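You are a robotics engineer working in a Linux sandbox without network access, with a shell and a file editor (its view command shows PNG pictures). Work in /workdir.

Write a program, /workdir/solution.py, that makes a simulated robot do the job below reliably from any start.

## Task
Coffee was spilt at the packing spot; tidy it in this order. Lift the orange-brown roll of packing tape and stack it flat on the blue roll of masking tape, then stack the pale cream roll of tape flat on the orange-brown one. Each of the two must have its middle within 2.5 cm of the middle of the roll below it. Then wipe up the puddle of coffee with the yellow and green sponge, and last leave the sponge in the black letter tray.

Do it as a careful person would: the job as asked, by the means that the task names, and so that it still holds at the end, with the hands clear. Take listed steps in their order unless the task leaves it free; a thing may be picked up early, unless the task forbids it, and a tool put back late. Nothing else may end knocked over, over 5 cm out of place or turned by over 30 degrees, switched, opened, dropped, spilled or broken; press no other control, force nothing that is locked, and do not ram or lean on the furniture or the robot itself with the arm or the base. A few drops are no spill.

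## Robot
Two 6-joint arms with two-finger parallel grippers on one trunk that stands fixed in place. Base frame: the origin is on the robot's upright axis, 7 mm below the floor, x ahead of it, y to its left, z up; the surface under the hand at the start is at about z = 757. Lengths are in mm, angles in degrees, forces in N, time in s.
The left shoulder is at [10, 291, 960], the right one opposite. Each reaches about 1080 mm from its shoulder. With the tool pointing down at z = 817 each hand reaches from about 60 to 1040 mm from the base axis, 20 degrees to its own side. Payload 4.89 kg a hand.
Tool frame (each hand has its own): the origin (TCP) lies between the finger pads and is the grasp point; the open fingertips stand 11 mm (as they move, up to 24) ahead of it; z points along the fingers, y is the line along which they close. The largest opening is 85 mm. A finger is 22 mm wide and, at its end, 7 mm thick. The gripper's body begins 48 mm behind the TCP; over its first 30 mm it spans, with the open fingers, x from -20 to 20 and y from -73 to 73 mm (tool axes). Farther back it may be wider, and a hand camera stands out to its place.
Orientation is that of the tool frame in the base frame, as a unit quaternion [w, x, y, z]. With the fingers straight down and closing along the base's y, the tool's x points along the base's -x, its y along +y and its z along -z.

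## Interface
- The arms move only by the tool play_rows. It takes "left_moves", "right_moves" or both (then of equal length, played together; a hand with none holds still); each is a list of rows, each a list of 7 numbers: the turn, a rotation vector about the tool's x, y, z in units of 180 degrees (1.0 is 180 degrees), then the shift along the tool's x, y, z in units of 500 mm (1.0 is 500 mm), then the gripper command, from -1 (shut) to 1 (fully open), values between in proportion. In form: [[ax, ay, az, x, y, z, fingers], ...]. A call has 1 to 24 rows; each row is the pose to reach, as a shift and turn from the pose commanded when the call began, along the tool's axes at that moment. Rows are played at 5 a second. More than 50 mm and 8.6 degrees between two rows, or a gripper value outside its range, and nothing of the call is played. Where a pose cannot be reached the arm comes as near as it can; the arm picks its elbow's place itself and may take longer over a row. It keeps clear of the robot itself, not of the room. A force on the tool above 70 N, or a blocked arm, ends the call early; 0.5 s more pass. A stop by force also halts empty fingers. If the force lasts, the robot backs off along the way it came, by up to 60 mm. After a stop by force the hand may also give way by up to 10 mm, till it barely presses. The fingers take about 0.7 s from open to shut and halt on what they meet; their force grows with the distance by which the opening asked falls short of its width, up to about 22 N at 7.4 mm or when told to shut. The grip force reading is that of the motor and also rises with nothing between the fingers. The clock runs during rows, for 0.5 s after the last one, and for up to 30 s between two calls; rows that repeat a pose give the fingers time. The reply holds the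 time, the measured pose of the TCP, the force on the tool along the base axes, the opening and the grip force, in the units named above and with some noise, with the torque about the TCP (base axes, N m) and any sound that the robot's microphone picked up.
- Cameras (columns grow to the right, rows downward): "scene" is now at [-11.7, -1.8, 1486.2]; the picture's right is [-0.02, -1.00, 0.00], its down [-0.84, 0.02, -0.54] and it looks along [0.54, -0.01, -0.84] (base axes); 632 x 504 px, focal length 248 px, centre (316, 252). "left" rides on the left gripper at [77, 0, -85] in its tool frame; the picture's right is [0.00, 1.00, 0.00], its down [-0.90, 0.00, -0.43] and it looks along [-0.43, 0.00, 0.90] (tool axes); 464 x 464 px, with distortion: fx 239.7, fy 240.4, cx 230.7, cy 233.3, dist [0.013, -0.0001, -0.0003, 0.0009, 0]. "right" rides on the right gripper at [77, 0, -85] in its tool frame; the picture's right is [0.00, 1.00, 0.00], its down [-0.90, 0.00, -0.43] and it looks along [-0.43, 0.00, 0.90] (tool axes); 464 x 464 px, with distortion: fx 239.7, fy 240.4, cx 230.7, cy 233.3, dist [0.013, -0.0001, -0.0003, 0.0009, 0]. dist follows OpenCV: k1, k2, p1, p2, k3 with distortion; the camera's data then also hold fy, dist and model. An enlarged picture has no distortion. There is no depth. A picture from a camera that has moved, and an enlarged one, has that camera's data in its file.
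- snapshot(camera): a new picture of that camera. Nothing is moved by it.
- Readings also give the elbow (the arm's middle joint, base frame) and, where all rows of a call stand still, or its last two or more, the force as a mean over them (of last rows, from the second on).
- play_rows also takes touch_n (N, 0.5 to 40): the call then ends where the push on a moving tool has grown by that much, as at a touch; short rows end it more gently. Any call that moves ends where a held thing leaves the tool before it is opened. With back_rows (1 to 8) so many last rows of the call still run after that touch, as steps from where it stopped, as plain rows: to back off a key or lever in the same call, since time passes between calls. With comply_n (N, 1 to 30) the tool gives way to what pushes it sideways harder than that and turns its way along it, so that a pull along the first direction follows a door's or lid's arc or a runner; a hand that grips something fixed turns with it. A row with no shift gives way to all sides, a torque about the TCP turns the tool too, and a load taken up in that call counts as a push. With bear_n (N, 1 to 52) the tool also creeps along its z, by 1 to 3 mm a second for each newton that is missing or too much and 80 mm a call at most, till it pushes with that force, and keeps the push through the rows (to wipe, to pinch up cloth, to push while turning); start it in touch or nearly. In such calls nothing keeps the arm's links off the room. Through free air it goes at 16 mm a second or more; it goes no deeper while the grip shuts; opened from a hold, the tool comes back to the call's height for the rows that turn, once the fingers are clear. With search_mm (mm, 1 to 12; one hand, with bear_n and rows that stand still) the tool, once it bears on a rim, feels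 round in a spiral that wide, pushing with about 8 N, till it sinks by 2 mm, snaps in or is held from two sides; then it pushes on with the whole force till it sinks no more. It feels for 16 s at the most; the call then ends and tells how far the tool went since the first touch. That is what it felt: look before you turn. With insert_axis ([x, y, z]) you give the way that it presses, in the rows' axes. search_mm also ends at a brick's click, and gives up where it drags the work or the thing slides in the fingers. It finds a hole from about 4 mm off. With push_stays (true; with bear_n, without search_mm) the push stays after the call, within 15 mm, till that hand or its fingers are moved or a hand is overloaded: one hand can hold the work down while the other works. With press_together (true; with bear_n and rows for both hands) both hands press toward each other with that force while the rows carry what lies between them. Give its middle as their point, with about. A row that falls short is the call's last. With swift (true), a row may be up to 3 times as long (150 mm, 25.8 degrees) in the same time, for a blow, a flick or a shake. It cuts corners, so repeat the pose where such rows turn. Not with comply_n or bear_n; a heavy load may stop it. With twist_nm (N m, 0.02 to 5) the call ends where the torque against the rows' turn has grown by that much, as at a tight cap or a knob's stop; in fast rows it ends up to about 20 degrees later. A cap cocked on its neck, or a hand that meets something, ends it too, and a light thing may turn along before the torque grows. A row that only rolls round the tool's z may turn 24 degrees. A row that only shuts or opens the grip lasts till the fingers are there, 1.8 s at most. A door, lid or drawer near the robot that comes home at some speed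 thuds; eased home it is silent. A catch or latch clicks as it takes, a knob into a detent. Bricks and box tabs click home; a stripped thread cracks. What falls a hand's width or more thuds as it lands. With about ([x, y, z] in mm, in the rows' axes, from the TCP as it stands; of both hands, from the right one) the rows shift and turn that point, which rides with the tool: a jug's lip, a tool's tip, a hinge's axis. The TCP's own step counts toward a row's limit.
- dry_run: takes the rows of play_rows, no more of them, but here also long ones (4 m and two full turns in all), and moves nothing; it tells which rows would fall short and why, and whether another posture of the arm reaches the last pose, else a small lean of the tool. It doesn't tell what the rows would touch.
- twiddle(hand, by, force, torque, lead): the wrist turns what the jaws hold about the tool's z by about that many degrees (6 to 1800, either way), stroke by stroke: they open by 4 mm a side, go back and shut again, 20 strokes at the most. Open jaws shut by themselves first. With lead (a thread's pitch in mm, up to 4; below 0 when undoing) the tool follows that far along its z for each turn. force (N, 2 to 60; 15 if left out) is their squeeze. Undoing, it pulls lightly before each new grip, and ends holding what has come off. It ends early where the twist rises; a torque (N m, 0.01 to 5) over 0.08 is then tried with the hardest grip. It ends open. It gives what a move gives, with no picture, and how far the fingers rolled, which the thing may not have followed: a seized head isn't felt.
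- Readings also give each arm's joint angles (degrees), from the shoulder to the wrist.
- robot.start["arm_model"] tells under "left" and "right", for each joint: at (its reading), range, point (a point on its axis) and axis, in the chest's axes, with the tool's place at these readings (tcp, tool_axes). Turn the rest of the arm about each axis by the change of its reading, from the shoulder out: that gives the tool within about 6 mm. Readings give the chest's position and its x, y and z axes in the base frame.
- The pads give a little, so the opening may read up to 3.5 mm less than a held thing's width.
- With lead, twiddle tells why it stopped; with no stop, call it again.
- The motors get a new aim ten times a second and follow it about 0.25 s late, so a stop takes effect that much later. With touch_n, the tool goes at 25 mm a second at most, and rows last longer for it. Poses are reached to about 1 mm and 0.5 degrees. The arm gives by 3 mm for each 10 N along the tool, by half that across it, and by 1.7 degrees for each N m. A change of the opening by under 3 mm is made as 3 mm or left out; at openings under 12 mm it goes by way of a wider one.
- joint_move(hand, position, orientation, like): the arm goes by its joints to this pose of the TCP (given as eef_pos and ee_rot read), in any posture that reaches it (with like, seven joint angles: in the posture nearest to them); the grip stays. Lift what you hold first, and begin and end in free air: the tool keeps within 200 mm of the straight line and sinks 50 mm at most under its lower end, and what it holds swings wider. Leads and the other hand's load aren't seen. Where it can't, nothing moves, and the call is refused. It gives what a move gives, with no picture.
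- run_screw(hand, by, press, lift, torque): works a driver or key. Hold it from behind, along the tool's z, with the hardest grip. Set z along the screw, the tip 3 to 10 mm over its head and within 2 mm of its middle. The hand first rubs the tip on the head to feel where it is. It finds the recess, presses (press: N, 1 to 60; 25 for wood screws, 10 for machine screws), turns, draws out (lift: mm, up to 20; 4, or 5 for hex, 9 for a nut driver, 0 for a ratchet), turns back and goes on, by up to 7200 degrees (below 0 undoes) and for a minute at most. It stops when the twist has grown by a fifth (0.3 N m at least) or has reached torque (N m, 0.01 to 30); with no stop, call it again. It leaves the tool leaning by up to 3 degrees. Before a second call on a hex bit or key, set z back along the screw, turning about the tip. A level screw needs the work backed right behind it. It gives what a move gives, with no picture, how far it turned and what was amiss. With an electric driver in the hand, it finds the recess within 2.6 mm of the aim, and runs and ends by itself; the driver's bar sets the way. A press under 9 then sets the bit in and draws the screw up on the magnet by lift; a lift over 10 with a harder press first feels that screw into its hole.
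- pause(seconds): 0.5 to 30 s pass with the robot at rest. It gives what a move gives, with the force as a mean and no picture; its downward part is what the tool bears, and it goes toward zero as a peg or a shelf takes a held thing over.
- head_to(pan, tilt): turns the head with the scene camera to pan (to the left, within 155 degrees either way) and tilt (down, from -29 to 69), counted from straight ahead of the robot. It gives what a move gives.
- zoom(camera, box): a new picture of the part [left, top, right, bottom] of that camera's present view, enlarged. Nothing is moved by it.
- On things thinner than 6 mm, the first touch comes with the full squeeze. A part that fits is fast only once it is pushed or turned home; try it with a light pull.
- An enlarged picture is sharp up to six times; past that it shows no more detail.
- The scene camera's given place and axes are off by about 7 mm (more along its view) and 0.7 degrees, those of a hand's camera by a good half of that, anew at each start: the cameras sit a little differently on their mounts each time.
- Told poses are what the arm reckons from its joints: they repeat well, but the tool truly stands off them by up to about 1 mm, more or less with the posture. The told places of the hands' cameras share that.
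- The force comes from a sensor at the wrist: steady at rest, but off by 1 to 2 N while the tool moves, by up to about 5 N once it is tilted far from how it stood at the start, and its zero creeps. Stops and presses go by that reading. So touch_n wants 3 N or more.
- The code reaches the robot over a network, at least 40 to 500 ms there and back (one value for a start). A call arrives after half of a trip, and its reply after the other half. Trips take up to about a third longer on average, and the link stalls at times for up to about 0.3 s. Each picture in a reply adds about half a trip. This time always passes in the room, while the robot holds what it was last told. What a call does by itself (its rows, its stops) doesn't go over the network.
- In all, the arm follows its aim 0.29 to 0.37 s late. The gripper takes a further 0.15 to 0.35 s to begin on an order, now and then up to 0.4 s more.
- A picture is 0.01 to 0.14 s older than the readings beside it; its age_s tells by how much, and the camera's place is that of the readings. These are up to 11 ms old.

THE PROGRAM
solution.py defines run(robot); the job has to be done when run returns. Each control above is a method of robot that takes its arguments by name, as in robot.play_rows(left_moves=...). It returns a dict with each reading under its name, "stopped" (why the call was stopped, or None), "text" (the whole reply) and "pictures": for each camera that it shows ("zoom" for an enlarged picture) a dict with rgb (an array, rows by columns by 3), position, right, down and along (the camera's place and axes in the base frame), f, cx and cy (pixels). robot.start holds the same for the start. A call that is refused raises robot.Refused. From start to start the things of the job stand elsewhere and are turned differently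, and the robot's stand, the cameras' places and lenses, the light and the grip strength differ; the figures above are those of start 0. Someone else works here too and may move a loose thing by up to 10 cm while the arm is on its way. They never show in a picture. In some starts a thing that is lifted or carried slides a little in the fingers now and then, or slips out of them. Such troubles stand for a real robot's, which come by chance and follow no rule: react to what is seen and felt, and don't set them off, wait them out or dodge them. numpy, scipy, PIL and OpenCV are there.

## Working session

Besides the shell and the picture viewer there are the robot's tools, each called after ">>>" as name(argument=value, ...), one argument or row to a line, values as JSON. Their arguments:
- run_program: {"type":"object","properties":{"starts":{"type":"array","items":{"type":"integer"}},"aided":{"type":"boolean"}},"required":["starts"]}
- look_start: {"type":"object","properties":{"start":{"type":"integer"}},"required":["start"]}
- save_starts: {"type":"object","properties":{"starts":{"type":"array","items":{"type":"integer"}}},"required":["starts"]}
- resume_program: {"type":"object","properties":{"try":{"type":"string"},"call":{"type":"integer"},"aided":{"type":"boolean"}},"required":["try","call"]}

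Start 0 reads:
time_s: 0.0
left_eef_pos: [554.0, 84.6, 1009.0]
left_ee_rot: [0.0, 0.0, 1.0, 0.0]
left_wrist_force: [0.0, 0.0, 0.0]
left_wrist_torque: [0.0, 0.0, 0.0]
left_width: 85.1
left_grip_force: 0.0
left_joint angles: [21.2, 14.8, 0.0, 92.9, 107.7, 90.0, 21.2]
left_elbow: [159.2, 373.9, 1370.8]
right_eef_pos: [531.0, -414.7, 1036.2]
right_ee_rot: [0.001, 0.0, 1.0, 0.0]
right_wrist_force: [0.0, 0.0, 0.0]
right_wrist_torque: [0.0, 0.0, 0.0]
right_width: 85.1
right_grip_force: 0.2
right_joint angles: [-15.9, -3.5, 0.0, 109.2, 105.8, 90.0, -15.9]
right_elbow: [37.0, -405.8, 1384.0]
chest position: [0.2, -0.1, 960.0]
chest axes: [[1.0, 0.0, 0.0], [0.0, 1.0, 0.0], [0.0, 0.0, 1.0]]
head pan, tilt: [-1.4, 57.1]
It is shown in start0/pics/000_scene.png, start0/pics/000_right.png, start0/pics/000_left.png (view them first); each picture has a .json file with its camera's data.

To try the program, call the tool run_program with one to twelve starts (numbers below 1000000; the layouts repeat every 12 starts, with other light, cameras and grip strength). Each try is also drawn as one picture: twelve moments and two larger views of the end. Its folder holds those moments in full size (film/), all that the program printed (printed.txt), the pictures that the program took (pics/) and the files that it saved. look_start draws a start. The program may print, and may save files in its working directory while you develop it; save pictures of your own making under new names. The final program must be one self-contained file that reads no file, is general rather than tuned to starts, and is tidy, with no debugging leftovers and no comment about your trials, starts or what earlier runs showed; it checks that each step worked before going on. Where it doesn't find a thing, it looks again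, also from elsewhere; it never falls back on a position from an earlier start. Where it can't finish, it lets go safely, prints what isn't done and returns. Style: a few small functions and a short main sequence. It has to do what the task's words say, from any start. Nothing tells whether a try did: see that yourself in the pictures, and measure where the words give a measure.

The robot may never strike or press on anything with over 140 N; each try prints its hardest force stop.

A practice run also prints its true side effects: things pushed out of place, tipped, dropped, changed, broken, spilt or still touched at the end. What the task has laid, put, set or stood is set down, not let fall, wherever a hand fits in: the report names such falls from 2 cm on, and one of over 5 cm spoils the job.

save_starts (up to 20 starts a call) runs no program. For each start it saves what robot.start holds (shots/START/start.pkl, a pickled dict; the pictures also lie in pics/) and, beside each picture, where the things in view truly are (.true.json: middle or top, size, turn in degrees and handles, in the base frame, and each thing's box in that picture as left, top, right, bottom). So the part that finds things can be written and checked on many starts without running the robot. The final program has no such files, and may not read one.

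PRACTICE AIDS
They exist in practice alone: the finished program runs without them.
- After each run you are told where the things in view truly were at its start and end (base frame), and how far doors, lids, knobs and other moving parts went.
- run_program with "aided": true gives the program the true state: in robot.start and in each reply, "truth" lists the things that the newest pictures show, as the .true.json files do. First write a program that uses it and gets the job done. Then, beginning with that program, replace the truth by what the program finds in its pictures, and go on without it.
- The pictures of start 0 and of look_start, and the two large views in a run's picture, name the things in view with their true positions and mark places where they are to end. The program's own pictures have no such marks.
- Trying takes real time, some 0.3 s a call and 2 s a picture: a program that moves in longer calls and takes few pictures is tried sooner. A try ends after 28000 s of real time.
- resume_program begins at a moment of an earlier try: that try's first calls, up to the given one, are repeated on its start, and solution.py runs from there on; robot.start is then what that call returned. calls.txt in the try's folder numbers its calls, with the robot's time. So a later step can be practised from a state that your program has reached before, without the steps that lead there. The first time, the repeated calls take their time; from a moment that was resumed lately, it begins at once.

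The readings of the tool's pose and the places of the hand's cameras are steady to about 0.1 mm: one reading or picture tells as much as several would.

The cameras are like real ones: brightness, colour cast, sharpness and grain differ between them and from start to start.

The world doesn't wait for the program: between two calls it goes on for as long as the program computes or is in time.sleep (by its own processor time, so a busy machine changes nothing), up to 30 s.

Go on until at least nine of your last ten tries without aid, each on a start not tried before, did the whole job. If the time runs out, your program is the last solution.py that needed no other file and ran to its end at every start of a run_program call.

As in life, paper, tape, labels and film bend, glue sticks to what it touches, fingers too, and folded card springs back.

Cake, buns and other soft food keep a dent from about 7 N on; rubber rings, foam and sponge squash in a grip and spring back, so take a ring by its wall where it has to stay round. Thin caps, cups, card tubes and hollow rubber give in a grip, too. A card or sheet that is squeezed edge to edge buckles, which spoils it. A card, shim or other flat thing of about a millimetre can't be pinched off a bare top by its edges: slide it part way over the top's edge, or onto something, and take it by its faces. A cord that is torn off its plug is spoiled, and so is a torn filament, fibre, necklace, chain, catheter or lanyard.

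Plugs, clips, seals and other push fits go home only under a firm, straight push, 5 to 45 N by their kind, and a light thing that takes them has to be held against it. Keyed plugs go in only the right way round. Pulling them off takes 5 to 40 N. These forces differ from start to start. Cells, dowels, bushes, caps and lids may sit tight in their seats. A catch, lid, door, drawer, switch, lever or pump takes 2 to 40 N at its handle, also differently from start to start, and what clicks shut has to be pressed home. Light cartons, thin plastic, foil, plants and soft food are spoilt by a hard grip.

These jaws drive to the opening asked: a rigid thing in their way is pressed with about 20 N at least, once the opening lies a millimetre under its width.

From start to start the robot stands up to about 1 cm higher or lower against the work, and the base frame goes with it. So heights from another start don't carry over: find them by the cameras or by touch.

```bash
cd /workdir; ls -laR . | head -50; for f in start0/pics/*.json; do echo $f; cat $f; echo; done; nproc; python3 -c "import cv2, numpy, scipy; print(cv2.__version__, numpy.__version__, scipy.__version__)"
```

```text
.:
total 16
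drwxr-xr-x  4 agent agent 4096 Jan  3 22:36 .
drwxr-xr-x 22 root  root  4096 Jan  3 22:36 ..
drwxr-xr-x  2 agent agent 4096 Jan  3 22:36 pics
drwxr-xr-x  3 agent agent 4096 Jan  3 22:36 start0

./pics:
total 8
drwxr-xr-x 2 agent agent 4096 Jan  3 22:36 .
drwxr-xr-x 4 agent agent 4096 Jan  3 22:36 ..

./start0:
total 12
drwxr-xr-x 3 agent agent 4096 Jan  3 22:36 .
drwxr-xr-x 4 agent agent 4096 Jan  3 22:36 ..
drwxr-xr-x 2 agent agent 4096 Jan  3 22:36 pics

./start0/pics:
total 1012
drwxr-xr-x 2 agent agent   4096 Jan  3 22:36 .
drwxr-xr-x 3 agent agent   4096 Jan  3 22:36 ..
-rw-r--r-- 1 agent agent    270 Jan  1  1970 000_left.json
-rw-r--r-- 1 agent agent 315013 Jan  1  1970 000_left.png
-rw-r--r-- 1 agent agent    270 Jan  1  1970 000_right.json
-rw-r--r-- 1 agent agent 252698 Jan  1  1970 000_right.png
-rw-r--r-- 1 agent agent    196 Jan  1  1970 000_scene.json
-rw-r--r-- 1 agent agent 444099 Jan  1  1970 000_scene.png
start0/pics/000_left.json
{"position": [476.6, 85.7, 1094.3], "right": [0.0001, 1.0, 0.0004], "down": [0.9028, -0.0004, 0.4301], "along": [0.4301, 0.0004, -0.9028], "f": 239.7, "cx": 230.7, "cy": 233.3, "fy": 240.4, "dist": [0.013, -0.0001, -0.0003, 0.0009, 0], "model": "radial", "age_s": 0.112}
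start0/pics/000_right.json
{"position": [454.9, -414.5, 1120.9], "right": [-0.0004, 1.0, 0.0004], "down": [0.9019, 0.0002, 0.432], "along": [0.432, 0.0005, -0.9019], "f": 239.7, "cx": 230.7, "cy": 233.3, "fy": 240.4, "dist": [0.013, -0.0001, -0.0003, 0.0009, 0], "model": "radial", "age_s": 0.118}
start0/pics/000_scene.json
{"position": [-11.7, -1.8, 1486.2], "right": [-0.0241, -0.9997, 0.0], "down": [-0.8391, 0.0202, -0.5436], "along": [0.5434, -0.0131, -0.8394], "f": 248.1, "cx": 316.0, "cy": 252.0, "age_s": 0.106}
2
4.12.0 2.3.5 1.16.1
```

View /workdir/start0/pics/000_scene.png

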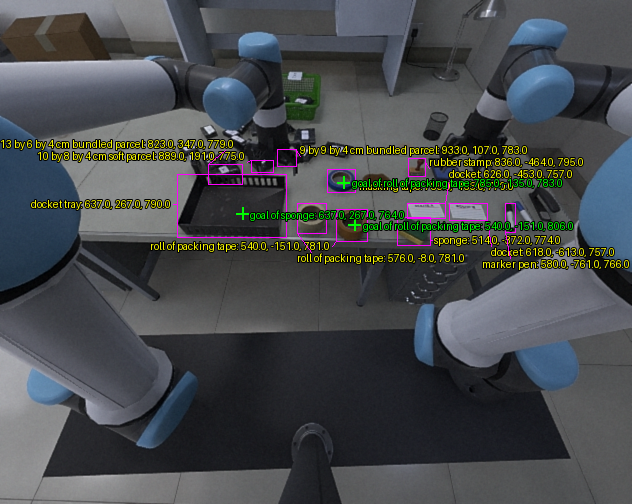

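View /workdir/start0/pics/000_right.png

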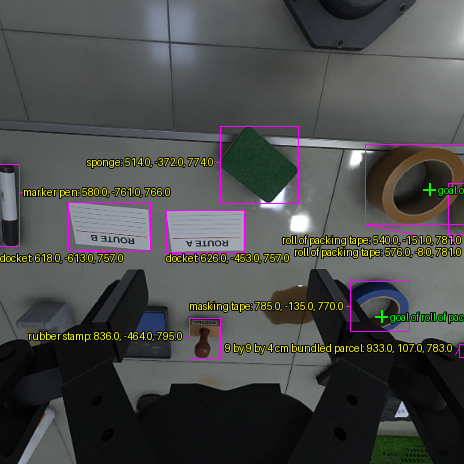

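View /workdir/start0/pics/000_left.png

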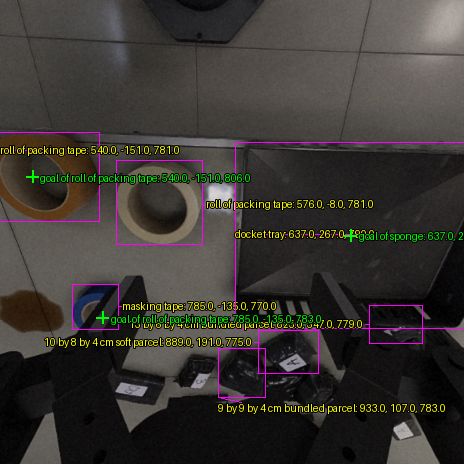

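>>> save_starts(
  starts=[0,1,2,3,4,5,6,7,8,9,10,11,12,13,14,15,16,17,18,19],
)

```text
shots/0: start.pkl, pics/000_scene.true.json, pics/000_right.true.json, pics/000_left.true.json
shots/1: start.pkl, pics/000_scene.true.json, pics/000_right.true.json, pics/000_left.true.json
shots/2: start.pkl, pics/000_scene.true.json, pics/000_right.true.json, pics/000_left.true.json
shots/3: start.pkl, pics/000_scene.true.json, pics/000_right.true.json, pics/000_left.true.json
shots/4: start.pkl, pics/000_scene.true.json, pics/000_right.true.json, pics/000_left.true.json
shots/5: start.pkl, pics/000_scene.true.json, pics/000_right.true.json, pics/000_left.true.json
shots/6: start.pkl, pics/000_scene.true.json, pics/000_right.true.json, pics/000_left.true.json
shots/7: start.pkl, pics/000_scene.true.json, pics/000_right.true.json, pics/000_left.true.json
shots/8: start.pkl, pics/000_scene.true.json, pics/000_right.true.json, pics/000_left.true.json
shots/9: start.pkl, pics/000_scene.true.json, pics/000_right.true.json, pics/000_left.true.json
shots/10: start.pkl, pics/000_scene.true.json, pics/000_right.true.json, pics/000_left.true.json
shots/11: start.pkl, pics/000_scene.true.json, pics/000_right.true.json, pics/000_left.true.json
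shots/12: start.pkl, pics/000_scene.true.json, pics/000_right.true.json, pics/000_left.true.json
shots/13: start.pkl, pics/000_scene.true.json, pics/000_right.true.json, pics/000_left.true.json
shots/14: start.pkl, pics/000_scene.true.json, pics/000_right.true.json, pics/000_left.true.json
shots/15: start.pkl, pics/000_scene.true.json, pics/000_right.true.json, pics/000_left.true.json
shots/16: start.pkl, pics/000_scene.true.json, pics/000_right.true.json, pics/000_left.true.json
shots/17: start.pkl, pics/000_scene.true.json, pics/000_right.true.json, pics/000_left.true.json
shots/18: start.pkl, pics/000_scene.true.json, pics/000_right.true.json, pics/000_left.true.json
shots/19: start.pkl, pics/000_scene.true.json, pics/000_right.true.json, pics/000_left.true.json
```

```bash
cd /workdir; ls -R shots/0; cat shots/0/pics/000_scene.true.json; echo; python3 -c "
import pickle
d=pickle.load(open('shots/0/start.pkl','rb'))
for k,v in d.items():
    if k=='pictures':
        for c,p in v.items():
            print(c,{kk:(vv if kk!='rgb' else vv.shape) for kk,vv in p.items()})
    else: print(k,repr(v))
"
```

```text
shots/0:
pics
start.pkl

shots/0/pics:
000_left.json
000_left.png
000_left.true.json
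000_right.json
000_right.png
000_right.true.json
000_scene.json
000_scene.png
000_scene.true.json
{"time_s": 0.0, "things": [{"name": "roll of packing tape", "centre": [540.0, -151.0, 781.0], "size": [105.0, 105.0, 48.0], "yaw": -101.0, "tilt": 0, "foot_top_z": [757.0, 805.0], "box": [336, 209, 367, 241]}, {"name": "masking tape", "centre": [785.0, -135.0, 770.0], "size": [112.0, 112.0, 25.0], "yaw": 45.0, "tilt": 0, "foot_top_z": [757.0, 782.0], "box": [327, 169, 355, 192]}, {"name": "roll of packing tape", "centre": [576.0, -8.0, 781.0], "size": [105.0, 105.0, 48.0], "yaw": 69.0, "tilt": 0, "foot_top_z": [757.0, 805.0], "box": [297, 203, 326, 233]}, {"name": "sponge", "centre": [514.0, -372.0, 774.0], "corners": [[565.0, -356.0, 760.0], [518.0, -319.0, 760.0], [463.0, -389.0, 774.0], [510.0, -426.0, 760.0]], "top_z": 789.0, "box": [397, 217, 430, 245]}, {"name": "docket tray", "centre": [637.0, 267.0, 790.0], "size": [255.0, 345.0, 65.0], "yaw": -3.0, "tilt": 0, "foot_top_z": [757.0, 822.0], "box": [177, 174, 286, 237]}, {"name": "docket", "centre": [626.0, -453.0, 757.0], "size": [127.0, 76.0, 0.0], "yaw": -89.0, "tilt": 0, "foot_top_z": [757.0, 758.0], "box": [407, 203, 445, 218]}, {"name": "docket", "centre": [618.0, -613.0, 757.0], "size": [127.0, 76.0, 0.0], "yaw": -96.0, "tilt": 0, "foot_top_z": [757.0, 758.0], "box": [449, 203, 487, 220]}, {"name": "rubber stamp", "centre": [836.0, -464.0, 795.0], "size": [62.0, 30.0, 76.0], "yaw": -93.0, "tilt": 0, "foot_top_z": [757.0, 833.0], "box": [408, 158, 425, 176]}, {"name": "10 by 8 by 4 cm soft parcel", "centre": [889.0, 191.0, 775.0], "size": [95.0, 76.0, 36.0], "yaw": -57.0, "tilt": 0, "foot_top_z": [757.0, 793.0], "box": [251, 160, 273, 172]}, {"name": "13 by 6 by 4 cm bundled parcel", "centre": [823.0, 347.0, 779.0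], "size": [127.0, 56.0, 44.0], "yaw": -65.0, "tilt": 0, "foot_top_z": [757.0, 801.0], "box": [208, 164, 242, 184]}, {"name": "marker pen", "centre": [580.0, -761.0, 766.0], "size": [135.0, 20.0, 18.0], "yaw": -18.0, "tilt": 0, "foot_top_z": [757.0, 775.0], "box": [505, 203, 515, 232]}, {"name": "9 by 9 by 4 cm bundled parcel", "centre": [933.0, 107.0, 783.0], "size": [85.0, 92.0, 40.0], "yaw": -16.0, "tilt": 14, "foot_top_z": [751.0, 815.0], "box": [277, 149, 296, 166]}]}
stopped None
text 'time_s: 0.0\nleft_eef_pos: [554.0, 84.6, 1009.0]\nleft_ee_rot: [0.0, 0.0, 1.0, 0.0]\nleft_wrist_force: [0.0, 0.0, 0.0]\nleft_wrist_torque: [0.0, 0.0, 0.0]\nleft_width: 85.1\nleft_grip_force: 0.0\nleft_joint angles: [21.2, 14.8, 0.0, 92.9, 107.7, 90.0, 21.2]\nleft_elbow: [159.2, 373.9, 1370.8]\nright_eef_pos: [531.0, -414.7, 1036.2]\nright_ee_rot: [0.001, 0.0, 1.0, 0.0]\nright_wrist_force: [0.0, 0.0, 0.0]\nright_wrist_torque: [0.0, 0.0, 0.0]\nright_width: 85.1\nright_grip_force: 0.2\nright_joint angles: [-15.9, -3.5, 0.0, 109.2, 105.8, 90.0, -15.9]\nright_elbow: [37.0, -405.8, 1384.0]\nchest position: [0.2, -0.1, 960.0]\nchest axes: [[1.0, 0.0, 0.0], [0.0, 1.0, 0.0], [0.0, 0.0, 1.0]]\nhead pan, tilt: [-1.4, 57.1]'
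time_s 0.0
left_eef_pos [554.0, 84.6, 1009.0]
left_ee_rot [0.0, 0.0, 1.0, 0.0]
left_wrist_force [0.0, 0.0, 0.0]
left_wrist_torque [0.0, 0.0, 0.0]
left_width 85.1
left_grip_force 0.0
left_joint angles [21.2, 14.8, 0.0, 92.9, 107.7, 90.0, 21.2]
left_elbow [159.2, 373.9, 1370.8]
right_eef_pos [531.0, -414.7, 1036.2]
right_ee_rot [0.001, 0.0, 1.0, 0.0]
right_wrist_force [0.0, 0.0, 0.0]
right_wrist_torque [0.0, 0.0, 0.0]
right_width 85.1
right_grip_force 0.2
right_joint angles [-15.9, -3.5, 0.0, 109.2, 105.8, 90.0, -15.9]
right_elbow [37.0, -405.8, 1384.0]
chest position [0.2, -0.1, 960.0]
chest axes [[1.0, 0.0, 0.0], [0.0, 1.0, 0.0], [0.0, 0.0, 1.0]]
head pan, tilt [-1.4, 57.1]
scene {'position': array([ -11.7,   -1.8, 1486.2]), 'right': array([-0.0241, -0.9997,  0.    ]), 'down': array([-0.8391,  0.0202, -0.5436]), 'along': array([ 0.5434, -0.0131, -0.8394]), 'f': 248.1, 'cx': 316.0, 'cy': 252.0, 'age_s': 0.106, 'rgb': (504, 632, 3)}
right {'position': array([ 454.9, -414.5, 1120.9]), 'right': array([-4.e-04,  1.e+00,  4.e-04]), 'down': array([9.019e-01, 2.000e-04, 4.320e-01]), 'along': array([ 4.320e-01,  5.000e-04, -9.019e-01]), 'f': 239.7, 'cx': 230.7, 'cy': 233.3, 'fy': 240.4, 'dist': array([ 0.013 , -0.0001, -0.0003,  0.0009,  0.    ]), 'model': 'radial', 'age_s': 0.118, 'rgb': (464, 464, 3)}
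left {'position': array([ 476.6,   85.7, 1094.3]), 'right': array([1.e-04, 1.e+00, 4.e-04]), 'down': array([ 9.028e-01, -4.000e-04,  4.301e-01]), 'along': array([ 4.301e-01,  4.000e-04, -9.028e-01]), 'f': 239.7, 'cx': 230.7, 'cy': 233.3, 'fy': 240.4, 'dist': array([ 0.013 , -0.0001, -0.0003,  0.0009,  0.    ]), 'model': 'radial', 'age_s': 0.112, 'rgb': (464, 464, 3)}
arm_model {'left': {'at': [21.22, 14.83, 0.0, 92.94, 107.73, 89.99, 21.22], 'range': [[-170.0, 170.0], [-95.0, 112.0], [0.0, 0.0], [2.0, 164.0], [-66.0, 273.0], [-170.0, 170.0], [-175.0, 175.0]], 'point': [[60.0, 420.0, 0.0], [10.1, 291.4, 0.0], [10.1, 291.4, 0.0], [158.9, 374.1, 410.8], [506.9, 239.0, 291.2], [460.9, 120.6, 291.2], [554.1, 84.4, 191.1]], 'axis': [[0.0, 0.0, -1.0], [0.3619, 0.9322, 0.0], [0.0, 0.0, 0.0], [0.3619, 0.9322, 0.0], [-0.3619, -0.9322, 0.0], [0.9322, -0.3619, -0.0006], [0.0006, -0.0001, 1.0]], 'slides': [False, False, False, False, False, False, False], 'tcp': [554.0, 84.4, 49.1], 'tool_axes': [[-1.0, 0.0, 0.0006], [0.0, 1.0, 0.0001], [-0.0006, 0.0001, -1.0]]}, 'right': {'at': [-15.87, -3.51, 0.0, 109.24, 105.79, 89.99, -15.92], 'range': [[-170.0, 170.0], [-95.0, 112.0], [0.0, 0.0], [2.0, 164.0], [-66.0, 273.0], [-170.0, 170.0], [-175.0, 175.0]], 'point': [[60.0, -420.0, 0.0], [97.8, -287.3, 0.0], [97.8, -287.3, 0.0], [36.9, -406.1, 424.2], [399.8, -509.4, 318.0], [434.6, -387.2, 318.0], [530.9, -414.6, 218.1]], 'axis': [[0.0, 0.0, 1.0], [0.2735, 0.9619, 0.0], [0.0, 0.0, 0.0], [0.2735, 0.9619, 0.0], [-0.2735, -0.9619, 0.0], [-0.9619, 0.2735, -0.0011], [0.0011, -0.0001, -1.0]], 'slides': [False, False, False, False, False, False, False], 'tcp': [531.0, -414.6, 76.0], 'tool_axes': [[-1.0, -0.0007, -0.0011], [-0.0007, 1.0, -0.0001], [0.0011, -0.0001, -1.0]]}}
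```

```bash
cd /workdir; python3 -c "
import pickle, numpy as np, cv2
ims=[]
for s in range(12):
    d=pickle.load(open(f'shots/{s}/start.pkl','rb'))
    im=d['pictures']['scene']['rgb'][60:300,90:590].copy()
    im=cv2.resize(im,None,fx=1.3,fy=1.3,interpolation=cv2.INTER_CUBIC)
    cv2.putText(im,str(s),(5,25),0,0.8,(255,255,0),2)
    ims.append(im)
M=np.vstack([np.hstack(ims[i:i+3]) for i in range(0,12,3)])
cv2.imwrite('pics/m_scene.png',M[...,::-1])
"
```

```text
(no output)
```

View /workdir/pics/m_scene.png

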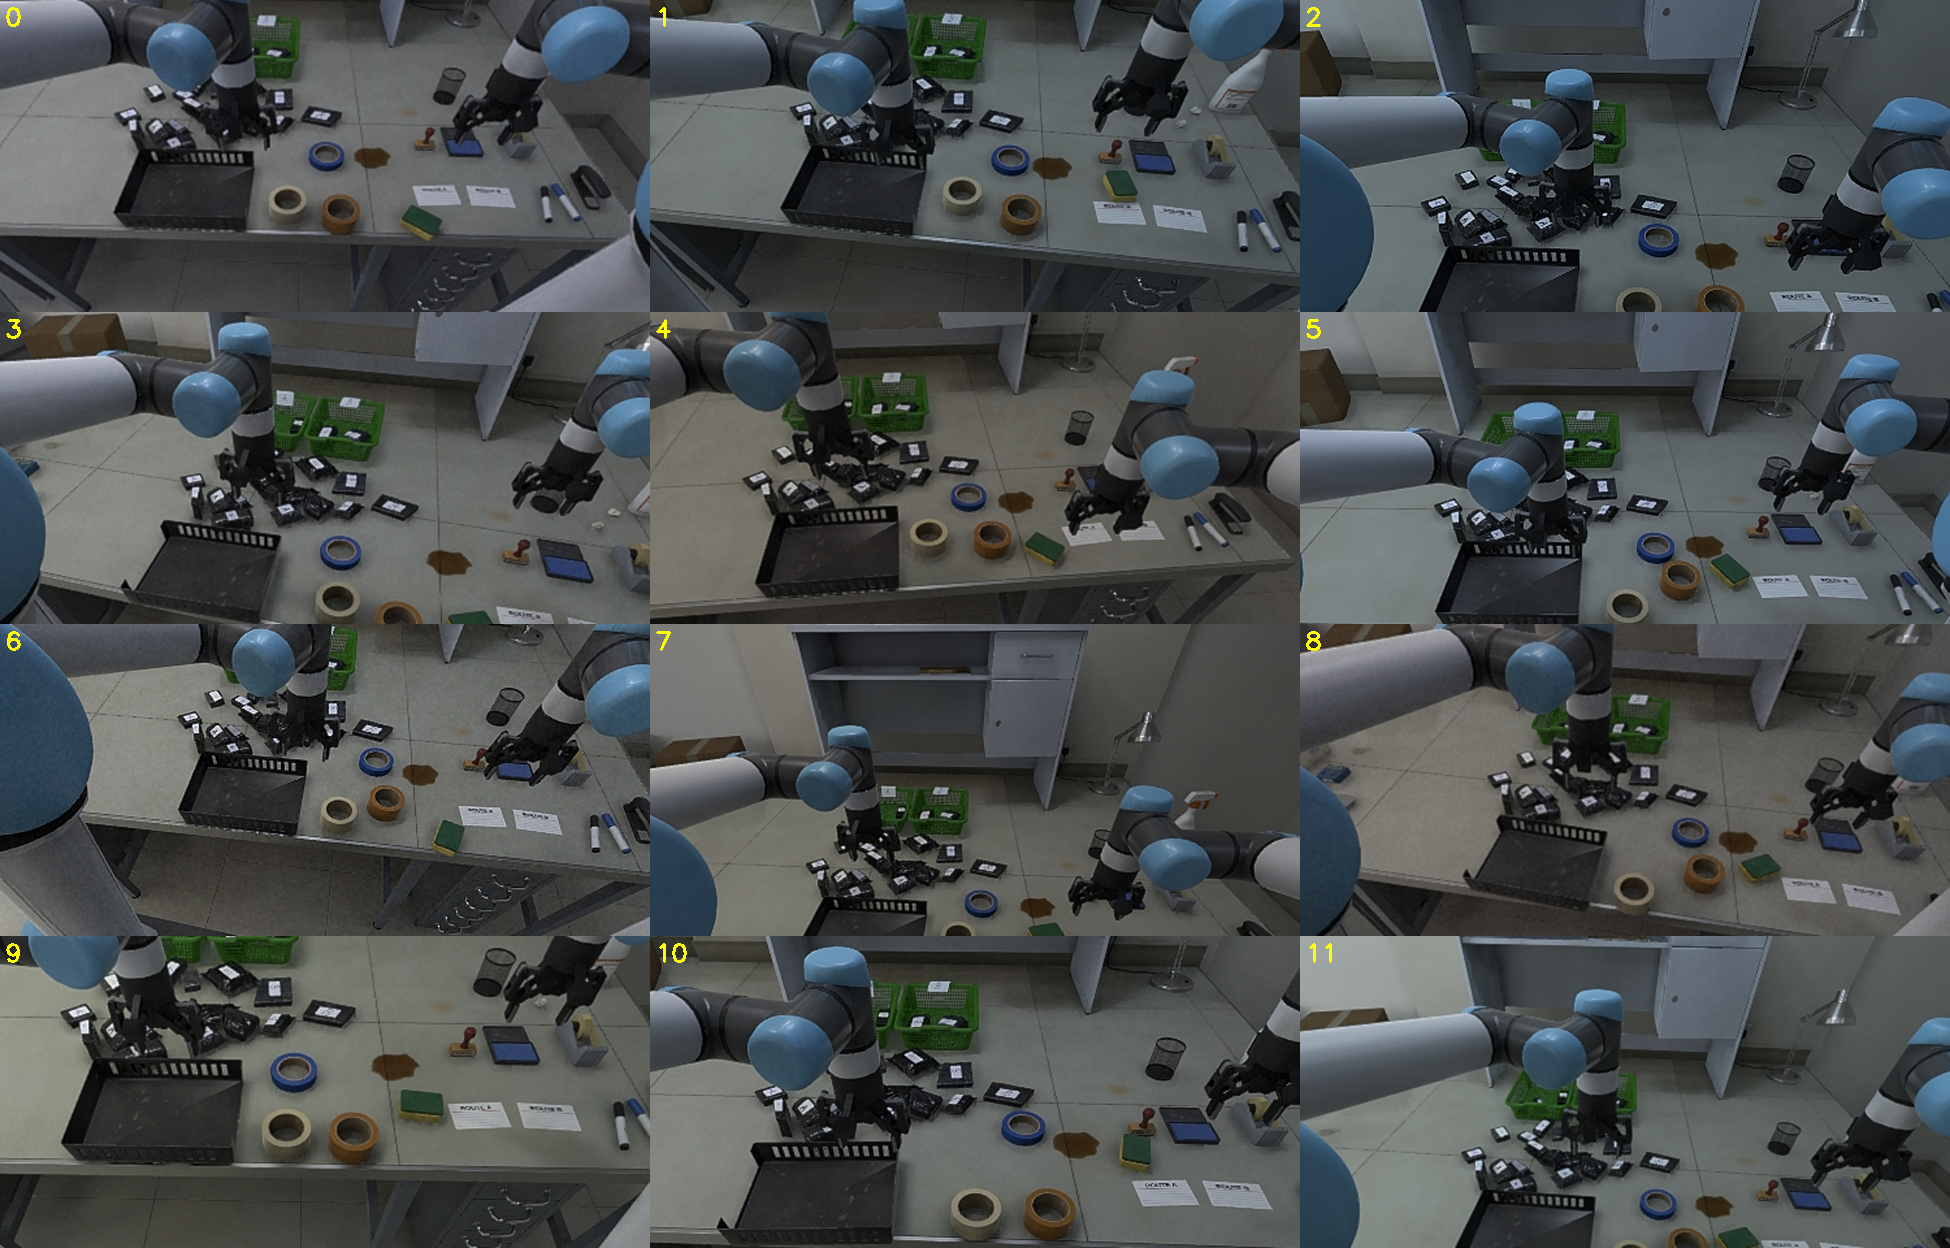

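```bash
cd /workdir; python3 -c "
import pickle, json, numpy as np
for s in range(20):
    d=pickle.load(open(f'shots/{s}/start.pkl','rb'))
    print('==',s,d['left_eef_pos'],d['right_eef_pos'],d['right_ee_rot'],d['head pan, tilt'],d['chest position'],d['pictures']['scene']['f'],d['pictures']['right']['f'],d['pictures']['right']['dist'], d['pictures']['scene']['position'])
    seen=set()
    for c in ['scene','right','left']:
        for t in json.load(open(f'shots/{s}/pics/000_{c}.true.json'))['things']:
            k=(t['name'],tuple(t.get('centre',[])))
            if k in seen: continue
            seen.add(k)
            if 'parcel' in t['name'] or t['name'] in('docket','marker pen'): continue
            if s<12: print('   ',{k:v for k,v in t.items() if k not in('box','tilt')})
"
```

```text
== 0 [554.0, 84.6, 1009.0] [531.0, -414.7, 1036.2] [0.001, 0.0, 1.0, 0.0] [-1.4, 57.1] [0.2, -0.1, 960.0] 248.1 239.7 [ 0.013  -0.0001 -0.0003  0.0009  0.    ] [ -11.7   -1.8 1486.2]
    {'name': 'roll of packing tape', 'centre': [540.0, -151.0, 781.0], 'size': [105.0, 105.0, 48.0], 'yaw': -101.0, 'foot_top_z': [757.0, 805.0]}
    {'name': 'masking tape', 'centre': [785.0, -135.0, 770.0], 'size': [112.0, 112.0, 25.0], 'yaw': 45.0, 'foot_top_z': [757.0, 782.0]}
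    {'name': 'roll of packing tape', 'centre': [576.0, -8.0, 781.0], 'size': [105.0, 105.0, 48.0], 'yaw': 69.0, 'foot_top_z': [757.0, 805.0]}
    {'name': 'sponge', 'centre': [514.0, -372.0, 774.0], 'corners': [[565.0, -356.0, 760.0], [518.0, -319.0, 760.0], [463.0, -389.0, 774.0], [510.0, -426.0, 760.0]], 'top_z': 789.0}
    {'name': 'docket tray', 'centre': [637.0, 267.0, 790.0], 'size': [255.0, 345.0, 65.0], 'yaw': -3.0, 'foot_top_z': [757.0, 822.0]}
    {'name': 'rubber stamp', 'centre': [836.0, -464.0, 795.0], 'size': [62.0, 30.0, 76.0], 'yaw': -93.0, 'foot_top_z': [757.0, 833.0]}
== 1 [532.5, 175.8, 975.5] [605.1, -262.6, 1053.1] [0.0, 0.0, 1.0, 0.0] [8.7, 56.6] [0.1, -0.0, 960.0] 267.8 239.7 [ 0.013  -0.0001 -0.0003  0.0009  0.    ] [ -11.9   11.3 1486.9]
    {'name': 'roll of packing tape', 'centre': [599.0, -113.0, 766.0], 'size': [105.0, 105.0, 48.0], 'yaw': 166.0, 'foot_top_z': [742.0, 790.0]}
    {'name': 'masking tape', 'centre': [821.0, -79.0, 754.0], 'size': [112.0, 112.0, 25.0], 'yaw': 179.0, 'foot_top_z': [742.0, 767.0]}
    {'name': 'roll of packing tape', 'centre': [643.0, 48.0, 766.0], 'size': [105.0, 105.0, 48.0], 'yaw': 8.0, 'foot_top_z': [742.0, 790.0]}
    {'name': 'sponge', 'centre': [755.0, -393.0, 758.0], 'corners': [[805.0, -414.0, 759.0], [793.0, -355.0, 745.0], [705.0, -372.0, 745.0], [717.0, -431.0, 745.0]], 'top_z': 773.0}
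    {'name': 'docket tray', 'centre': [625.0, 332.0, 774.0], 'size': [255.0, 345.0, 65.0], 'yaw': 1.0, 'foot_top_z': [742.0, 807.0]}
    {'name': 'rubber stamp', 'centre': [877.0, -382.0, 780.0], 'size': [62.0, 30.0, 76.0], 'yaw': -89.0, 'foot_top_z': [742.0, 818.0]}
== 2 [592.9, 95.3, 976.3] [494.5, -367.7, 991.0] [0.0, 0.001, 1.0, 0.0] [5.1, 46.1] [0.0, -0.0, 960.2] 287.4 239.7 [ 0.013  -0.0001 -0.0003  0.0009  0.    ] [-3.0000e-01  7.7000e+00  1.5016e+03]
    {'name': 'roll of packing tape', 'centre': [542.0, -242.0, 773.0], 'size': [105.0, 105.0, 48.0], 'yaw': -30.0, 'foot_top_z': [749.0, 797.0]}
    {'name': 'masking tape', 'centre': [774.0, -109.0, 761.0], 'size': [112.0, 112.0, 25.0], 'yaw': -136.0, 'foot_top_z': [749.0, 774.0]}
    {'name': 'roll of packing tape', 'centre': [518.0, -53.0, 773.0], 'size': [105.0, 105.0, 48.0], 'yaw': -106.0, 'foot_top_z': [749.0, 797.0]}
    {'name': 'sponge', 'centre': [463.0, -380.0, 765.0], 'corners': [[497.0, -422.0, 766.0], [490.0, -333.0, 778.0], [430.0, -337.0, 766.0], [437.0, -427.0, 752.0]], 'top_z': 781.0}
    {'name': 'docket tray', 'centre': [533.0, 266.0, 781.0], 'size': [255.0, 345.0, 65.0], 'yaw': 3.0, 'foot_top_z': [749.0, 814.0]}
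    {'name': 'rubber stamp', 'centre': [802.0, -442.0, 787.0], 'size': [62.0, 30.0, 76.0], 'yaw': -87.0, 'foot_top_z': [749.0, 825.0]}
== 3 [550.3, 245.9, 1041.3] [719.6, -333.1, 999.5] [0.0, 0.0, 1.0, 0.0] [15.0, 47.4] [0.1, -0.1, 960.0] 279.1 239.7 [ 0.013  -0.0001 -0.0003  0.0009  0.    ] [  -4.1   22.  1499.6]
    {'name': 'roll of packing tape', 'centre': [495.0, -90.0, 775.0], 'size': [105.0, 105.0, 48.0], 'yaw': 47.0, 'foot_top_z': [751.0, 799.0]}
    {'name': 'masking tape', 'centre': [703.0, 77.0, 763.0], 'size': [112.0, 112.0, 25.0], 'yaw': -176.0, 'foot_top_z': [751.0, 776.0]}
    {'name': 'roll of packing tape', 'centre': [519.0, 55.0, 775.0], 'size': [105.0, 105.0, 48.0], 'yaw': 175.0, 'foot_top_z': [751.0, 799.0]}
    {'name': 'sponge', 'centre': [538.0, -258.0, 767.0], 'corners': [[583.0, -287.0, 768.0], [548.0, -205.0, 754.0], [493.0, -229.0, 768.0], [528.0, -311.0, 780.0]], 'top_z': 782.0}
    {'name': 'docket tray', 'centre': [541.0, 402.0, 783.0], 'size': [255.0, 345.0, 65.0], 'yaw': -176.0, 'foot_top_z': [751.0, 816.0]}
    {'name': 'rubber stamp', 'centre': [807.0, -394.0, 789.0], 'size': [62.0, 30.0, 76.0], 'yaw': -89.0, 'foot_top_z': [751.0, 827.0]}
    {'name': 'ink pad', 'centre': [838.0, -524.0, 759.0], 'size': [110.0, 144.0, 16.0], 'yaw': -89.0, 'foot_top_z': [751.0, 767.0]}
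    {'name': 'tape dispenser', 'centre': [841.0, -694.0, 787.0], 'size': [150.0, 58.0, 72.0], 'yaw': 1.0, 'foot_top_z': [751.0, 823.0]}
== 4 [591.0, 167.5, 1060.8] [482.3, -350.6, 986.5] [0.0, 0.0, 1.0, 0.0] [-2.8, 50.8] [-0.1, 0.0, 960.1] 267.9 239.7 [ 0.013  -0.0001 -0.0003  0.0009  0.    ] [  -4.7   -4.  1494.8]
    {'name': 'roll of packing tape', 'centre': [651.0, -182.0, 777.0], 'size': [105.0, 105.0, 48.0], 'yaw': 104.0, 'foot_top_z': [753.0, 801.0]}
    {'name': 'masking tape', 'centre': [849.0, -136.0, 766.0], 'size': [112.0, 112.0, 25.0], 'yaw': 108.0, 'foot_top_z': [753.0, 778.0]}
    {'name': 'roll of packing tape', 'centre': [668.0, -6.0, 777.0], 'size': [105.0, 105.0, 48.0], 'yaw': -97.0, 'foot_top_z': [753.0, 801.0]}
    {'name': 'sponge', 'centre': [617.0, -324.0, 769.0], 'corners': [[669.0, -311.0, 756.0], [625.0, -271.0, 756.0], [564.0, -337.0, 770.0], [608.0, -377.0, 756.0]], 'top_z': 785.0}
    {'name': 'docket tray', 'centre': [629.0, 248.0, 786.0], 'size': [255.0, 345.0, 65.0], 'yaw': 2.0, 'foot_top_z': [753.0, 818.0]}
== 5 [535.4, 166.9, 971.3] [693.4, -360.6, 1017.2] [0.0, 0.002, 1.0, 0.0] [8.2, 45.8] [0.0, -0.2, 960.1] 274.8 239.7 [ 0.013  -0.0001 -0.0003  0.0009  0.    ] [-5.0000e-01  1.2300e+01  1.5021e+03]
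    {'name': 'roll of packing tape', 'centre': [666.0, -139.0, 767.0], 'size': [105.0, 105.0, 48.0], 'yaw': 171.0, 'foot_top_z': [743.0, 791.0]}
    {'name': 'masking tape', 'centre': [799.0, -73.0, 756.0], 'size': [112.0, 112.0, 25.0], 'yaw': -79.0, 'foot_top_z': [743.0, 768.0]}
    {'name': 'roll of packing tape', 'centre': [543.0, -4.0, 767.0], 'size': [105.0, 105.0, 48.0], 'yaw': 179.0, 'foot_top_z': [743.0, 791.0]}
    {'name': 'sponge', 'centre': [727.0, -280.0, 760.0], 'corners': [[781.0, -277.0, 747.0], [745.0, -229.0, 761.0], [673.0, -282.0, 772.0], [709.0, -330.0, 747.0]], 'top_z': 775.0}
    {'name': 'docket tray', 'centre': [592.0, 294.0, 776.0], 'size': [255.0, 345.0, 65.0], 'yaw': 7.0, 'foot_top_z': [743.0, 808.0]}
    {'name': 'rubber stamp', 'centre': [912.0, -392.0, 781.0], 'size': [62.0, 30.0, 76.0], 'yaw': -83.0, 'foot_top_z': [743.0, 819.0]}
    {'name': 'ink pad', 'centre': [957.0, -518.0, 751.0], 'size': [110.0, 144.0, 16.0], 'yaw': -83.0, 'foot_top_z': [743.0, 759.0]}
== 6 [548.0, 116.9, 1003.5] [577.6, -334.6, 996.7] [-0.001, 0.001, 1.0, 0.0] [12.6, 60.3] [0.1, 0.1, 960.0] 237.6 239.7 [ 0.013  -0.0001 -0.0003  0.0009  0.    ] [ -17.4   15.3 1482.1]
    {'name': 'roll of packing tape', 'centre': [665.0, -115.0, 766.0], 'size': [105.0, 105.0, 48.0], 'yaw': 9.0, 'foot_top_z': [742.0, 790.0]}
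    {'name': 'masking tape', 'centre': [854.0, -73.0, 755.0], 'size': [112.0, 112.0, 25.0], 'yaw': -144.0, 'foot_top_z': [742.0, 767.0]}
    {'name': 'roll of packing tape', 'centre': [589.0, 18.0, 766.0], 'size': [105.0, 105.0, 48.0], 'yaw': 167.0, 'foot_top_z': [742.0, 790.0]}
    {'name': 'sponge', 'centre': [580.0, -301.0, 758.0], 'corners': [[631.0, -284.0, 745.0], [545.0, -260.0, 745.0], [528.0, -318.0, 745.0], [615.0, -342.0, 759.0]], 'top_z': 774.0}
    {'name': 'docket tray', 'centre': [613.0, 304.0, 775.0], 'size': [255.0, 345.0, 65.0], 'yaw': 5.0, 'foot_top_z': [742.0, 807.0]}
    {'name': 'rubber stamp', 'centre': [908.0, -394.0, 780.0], 'size': [62.0, 30.0, 76.0], 'yaw': -85.0, 'foot_top_z': [742.0, 818.0]}
== 7 [583.4, 295.9, 1054.8] [549.9, -250.0, 981.8] [0.0, 0.0, 1.0, 0.0] [9.6, 39.7] [0.0, 0.0, 959.9] 235.8 239.7 [ 0.013  -0.0001 -0.0003  0.0009  0.    ] [   4.3   15.2 1511.5]
    {'name': 'roll of packing tape', 'centre': [516.0, -99.0, 768.0], 'size': [105.0, 105.0, 48.0], 'yaw': -13.0, 'foot_top_z': [744.0, 792.0]}
    {'name': 'masking tape', 'centre': [767.0, 17.0, 756.0], 'size': [112.0, 112.0, 25.0], 'yaw': -55.0, 'foot_top_z': [744.0, 769.0]}
    {'name': 'roll of packing tape', 'centre': [591.0, 75.0, 768.0], 'size': [105.0, 105.0, 48.0], 'yaw': 162.0, 'foot_top_z': [744.0, 792.0]}
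    {'name': 'sponge', 'centre': [656.0, -189.0, 760.0], 'corners': [[699.0, -220.0, 747.0], [668.0, -136.0, 747.0], [612.0, -157.0, 747.0], [643.0, -241.0, 761.0]], 'top_z': 776.0}
    {'name': 'docket tray', 'centre': [559.0, 350.0, 776.0], 'size': [255.0, 345.0, 65.0], 'yaw': 5.0, 'foot_top_z': [744.0, 809.0]}
    {'name': 'rubber stamp', 'centre': [857.0, -346.0, 782.0], 'size': [62.0, 30.0, 76.0], 'yaw': -85.0, 'foot_top_z': [744.0, 820.0]}
== 8 [555.0, 74.5, 1083.2] [593.5, -478.9, 987.2] [0.0, 0.0, 1.0, 0.0] [5.4, 51.1] [-0.1, -0.0, 960.1] 255.7 239.7 [ 0.013  -0.0001 -0.0003  0.0009  0.    ] [  -5.2    7.7 1494.3]
    {'name': 'roll of packing tape', 'centre': [592.0, -237.0, 774.0], 'size': [105.0, 105.0, 48.0], 'yaw': -94.0, 'foot_top_z': [750.0, 798.0]}
    {'name': 'masking tape', 'centre': [766.0, -217.0, 763.0], 'size': [112.0, 112.0, 25.0], 'yaw': 67.0, 'foot_top_z': [750.0, 775.0]}
    {'name': 'roll of packing tape', 'centre': [505.0, -44.0, 774.0], 'size': [105.0, 105.0, 48.0], 'yaw': -2.0, 'foot_top_z': [750.0, 798.0]}
    {'name': 'sponge', 'centre': [633.0, -401.0, 767.0], 'corners': [[680.0, -428.0, 754.0], [640.0, -347.0, 767.0], [586.0, -374.0, 754.0], [626.0, -454.0, 754.0]], 'top_z': 782.0}
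    {'name': 'docket tray', 'centre': [590.0, 226.0, 783.0], 'size': [255.0, 345.0, 65.0], 'yaw': 173.0, 'foot_top_z': [750.0, 815.0]}
    {'name': 'rubber stamp', 'centre': [789.0, -545.0, 788.0], 'size': [62.0, 30.0, 76.0], 'yaw': -95.0, 'foot_top_z': [750.0, 826.0]}
    {'name': 'ink pad', 'centre': [809.0, -677.0, 758.0], 'size': [110.0, 144.0, 16.0], 'yaw': -95.0, 'foot_top_z': [750.0, 766.0]}
== 9 [549.1, 278.5, 989.9] [700.5, -376.5, 994.4] [0.0, 0.0, 1.0, 0.0] [6.2, 58.0] [0.0, -0.0, 960.0] 315.8 239.7 [ 0.013  -0.0001 -0.0003  0.0009  0.    ] [ -13.2    8.  1485. ]
    {'name': 'roll of packing tape', 'centre': [556.0, -69.0, 778.0], 'size': [105.0, 105.0, 48.0], 'yaw': 146.0, 'foot_top_z': [754.0, 802.0]}
    {'name': 'masking tape', 'centre': [754.0, 76.0, 766.0], 'size': [112.0, 112.0, 25.0], 'yaw': -175.0, 'foot_top_z': [754.0, 779.0]}
    {'name': 'roll of packing tape', 'centre': [552.0, 73.0, 778.0], 'size': [105.0, 105.0, 48.0], 'yaw': -86.0, 'foot_top_z': [754.0, 802.0]}
    {'name': 'sponge', 'centre': [671.0, -223.0, 770.0], 'corners': [[703.0, -179.0, 757.0], [643.0, -177.0, 771.0], [639.0, -266.0, 783.0], [699.0, -269.0, 757.0]], 'top_z': 785.0}
    {'name': 'docket tray', 'centre': [588.0, 354.0, 786.0], 'size': [255.0, 345.0, 65.0], 'yaw': 5.0, 'foot_top_z': [754.0, 819.0]}
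    {'name': 'rubber stamp', 'centre': [881.0, -344.0, 792.0], 'size': [62.0, 30.0, 76.0], 'yaw': -85.0, 'foot_top_z': [754.0, 830.0]}
    {'name': 'ink pad', 'centre': [921.0, -471.0, 762.0], 'size': [110.0, 144.0, 16.0], 'yaw': -85.0, 'foot_top_z': [754.0, 770.0]}
    {'name': 'tape dispenser', 'centre': [935.0, -641.0, 790.0], 'size': [150.0, 58.0, 72.0], 'yaw': 5.0, 'foot_top_z': [754.0, 826.0]}
== 10 [520.0, 209.0, 1000.4] [630.7, -416.9, 1031.4] [0.0, 0.001, 1.0, 0.0] [7.1, 47.9] [-0.1, -0.0, 959.9] 324.2 239.7 [ 0.013  -0.0001 -0.0003  0.0009  0.    ] [  -2.3   10.4 1498.9]
    {'name': 'roll of packing tape', 'centre': [581.0, -136.0, 778.0], 'size': [105.0, 105.0, 48.0], 'yaw': 173.0, 'foot_top_z': [754.0, 802.0]}
    {'name': 'masking tape', 'centre': [871.0, -84.0, 766.0], 'size': [112.0, 112.0, 25.0], 'yaw': -165.0, 'foot_top_z': [754.0, 779.0]}
    {'name': 'roll of packing tape', 'centre': [562.0, 18.0, 778.0], 'size': [105.0, 105.0, 48.0], 'yaw': 97.0, 'foot_top_z': [754.0, 802.0]}
    {'name': 'sponge', 'centre': [807.0, -355.0, 770.0], 'corners': [[856.0, -334.0, 771.0], [769.0, -318.0, 783.0], [757.0, -376.0, 757.0], [845.0, -393.0, 757.0]], 'top_z': 786.0}
    {'name': 'docket tray', 'centre': [580.0, 367.0, 786.0], 'size': [255.0, 345.0, 65.0], 'yaw': -172.0, 'foot_top_z': [754.0, 819.0]}
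    {'name': 'rubber stamp', 'centre': [904.0, -391.0, 792.0], 'size': [62.0, 30.0, 76.0], 'yaw': -85.0, 'foot_top_z': [754.0, 830.0]}
    {'name': 'ink pad', 'centre': [944.0, -518.0, 762.0], 'size': [110.0, 144.0, 16.0], 'yaw': -85.0, 'foot_top_z': [754.0, 770.0]}
== 11 [552.2, 95.6, 1076.6] [546.1, -404.6, 1064.4] [0.0, 0.0, 1.0, 0.0] [8.9, 43.9] [0.1, 0.2, 959.9] 245.6 239.7 [ 0.013  -0.0001 -0.0003  0.0009  0.    ] [1.0000e+00 1.3700e+01 1.5049e+03]
    {'name': 'roll of packing tape', 'centre': [551.0, -156.0, 781.0], 'size': [105.0, 105.0, 48.0], 'yaw': 93.0, 'foot_top_z': [757.0, 805.0]}
    {'name': 'masking tape', 'centre': [716.0, -79.0, 769.0], 'size': [112.0, 112.0, 25.0], 'yaw': -93.0, 'foot_top_z': [757.0, 782.0]}
    {'name': 'roll of packing tape', 'centre': [484.0, -10.0, 781.0], 'size': [105.0, 105.0, 48.0], 'yaw': 69.0, 'foot_top_z': [757.0, 805.0]}
    {'name': 'sponge', 'centre': [602.0, -300.0, 773.0], 'corners': [[648.0, -327.0, 760.0], [609.0, -246.0, 774.0], [555.0, -272.0, 760.0], [595.0, -353.0, 760.0]], 'top_z': 788.0}
    {'name': 'docket tray', 'centre': [527.0, 273.0, 789.0], 'size': [255.0, 345.0, 65.0], 'yaw': 4.0, 'foot_top_z': [757.0, 822.0]}
    {'name': 'rubber stamp', 'centre': [813.0, -429.0, 795.0], 'size': [62.0, 30.0, 76.0], 'yaw': -86.0, 'foot_top_z': [757.0, 833.0]}
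    {'name': 'ink pad', 'centre': [851.0, -557.0, 765.0], 'size': [110.0, 144.0, 16.0], 'yaw': -86.0, 'foot_top_z': [757.0, 773.0]}
== 12 [616.4, 186.2, 1083.3] [604.2, -323.6, 1043.8] [0.0, 0.001, 1.0, 0.0] [4.7, 41.7] [0.1, 0.1, 959.9] 241.1 239.7 [ 0.013  -0.0001 -0.0003  0.0009  0.    ] [   3.7    7.3 1508.4]
== 13 [547.8, 119.1, 1051.2] [592.4, -338.0, 987.4] [0.0, 0.0, 1.0, 0.0] [2.8, 47.8] [-0.0, -0.1, 960.0] 266.4 239.7 [ 0.013  -0.0001 -0.0003  0.0009  0.    ] [  -1.7    4.1 1499.1]
== 14 [557.6, 52.6, 1017.0] [547.3, -341.9, 1061.1] [0.0, 0.001, 1.0, 0.0] [6.2, 44.6] [0.0, 0.0, 960.0] 284.5 239.7 [ 0.013  -0.0001 -0.0003  0.0009  0.    ] [9.0000e-01 9.4000e+00 1.5039e+03]
== 15 [513.3, 224.3, 1079.6] [551.2, -249.5, 978.5] [0.0, 0.0, 1.0, 0.0] [12.8, 56.4] [-0.0, 0.2, 960.0] 297.4 239.7 [ 0.013  -0.0001 -0.0003  0.0009  0.    ] [ -12.7   16.7 1487.1]
== 16 [650.3, 160.6, 999.7] [553.0, -315.2, 1042.9] [0.0, 0.0, 1.0, 0.0] [1.4, 40.7] [0.0, -0.1, 960.1] 287.8 239.7 [ 0.013  -0.0001 -0.0003  0.0009  0.    ] [   4.7    2.2 1510. ]
== 17 [612.0, 207.7, 1082.8] [588.6, -401.2, 997.3] [0.0, 0.0, 1.0, 0.0] [1.4, 53.7] [0.0, -0.1, 960.0] 317.8 239.7 [ 0.013  -0.0001 -0.0003  0.0009  0.    ] [  -7.8    1.9 1490.7]
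== 18 [541.2, 146.1, 994.1] [623.0, -319.2, 1010.4] [0.0, 0.0, 1.0, 0.0] [1.7, 38.1] [0.0, 0.2, 960.1] 316.1 239.7 [ 0.013  -0.0001 -0.0003  0.0009  0.    ] [   6.6    2.8 1514.1]
== 19 [644.7, 189.7, 1036.5] [678.9, -347.4, 986.8] [0.0, 0.0, 1.0, 0.0] [8.8, 43.8] [0.1, -0.2, 960.0] 257.6 239.7 [ 0.013  -0.0001 -0.0003  0.0009  0.    ] [1.1000e+00 1.3500e+01 1.5051e+03]
```

```bash
cd /workdir; python3 -c "
import pickle, numpy as np, cv2
ims=[]
for s in range(12):
    d=pickle.load(open(f'shots/{s}/start.pkl','rb'))
    im=d['pictures']['right']['rgb'].copy()
    cv2.putText(im,str(s),(5,25),0,0.8,(255,255,0),2)
    ims.append(im)
M=np.vstack([np.hstack(ims[i:i+4]) for i in range(0,12,4)])
cv2.imwrite('pics/m_right.png',M[...,::-1])
"
```

```text
(no output)
```

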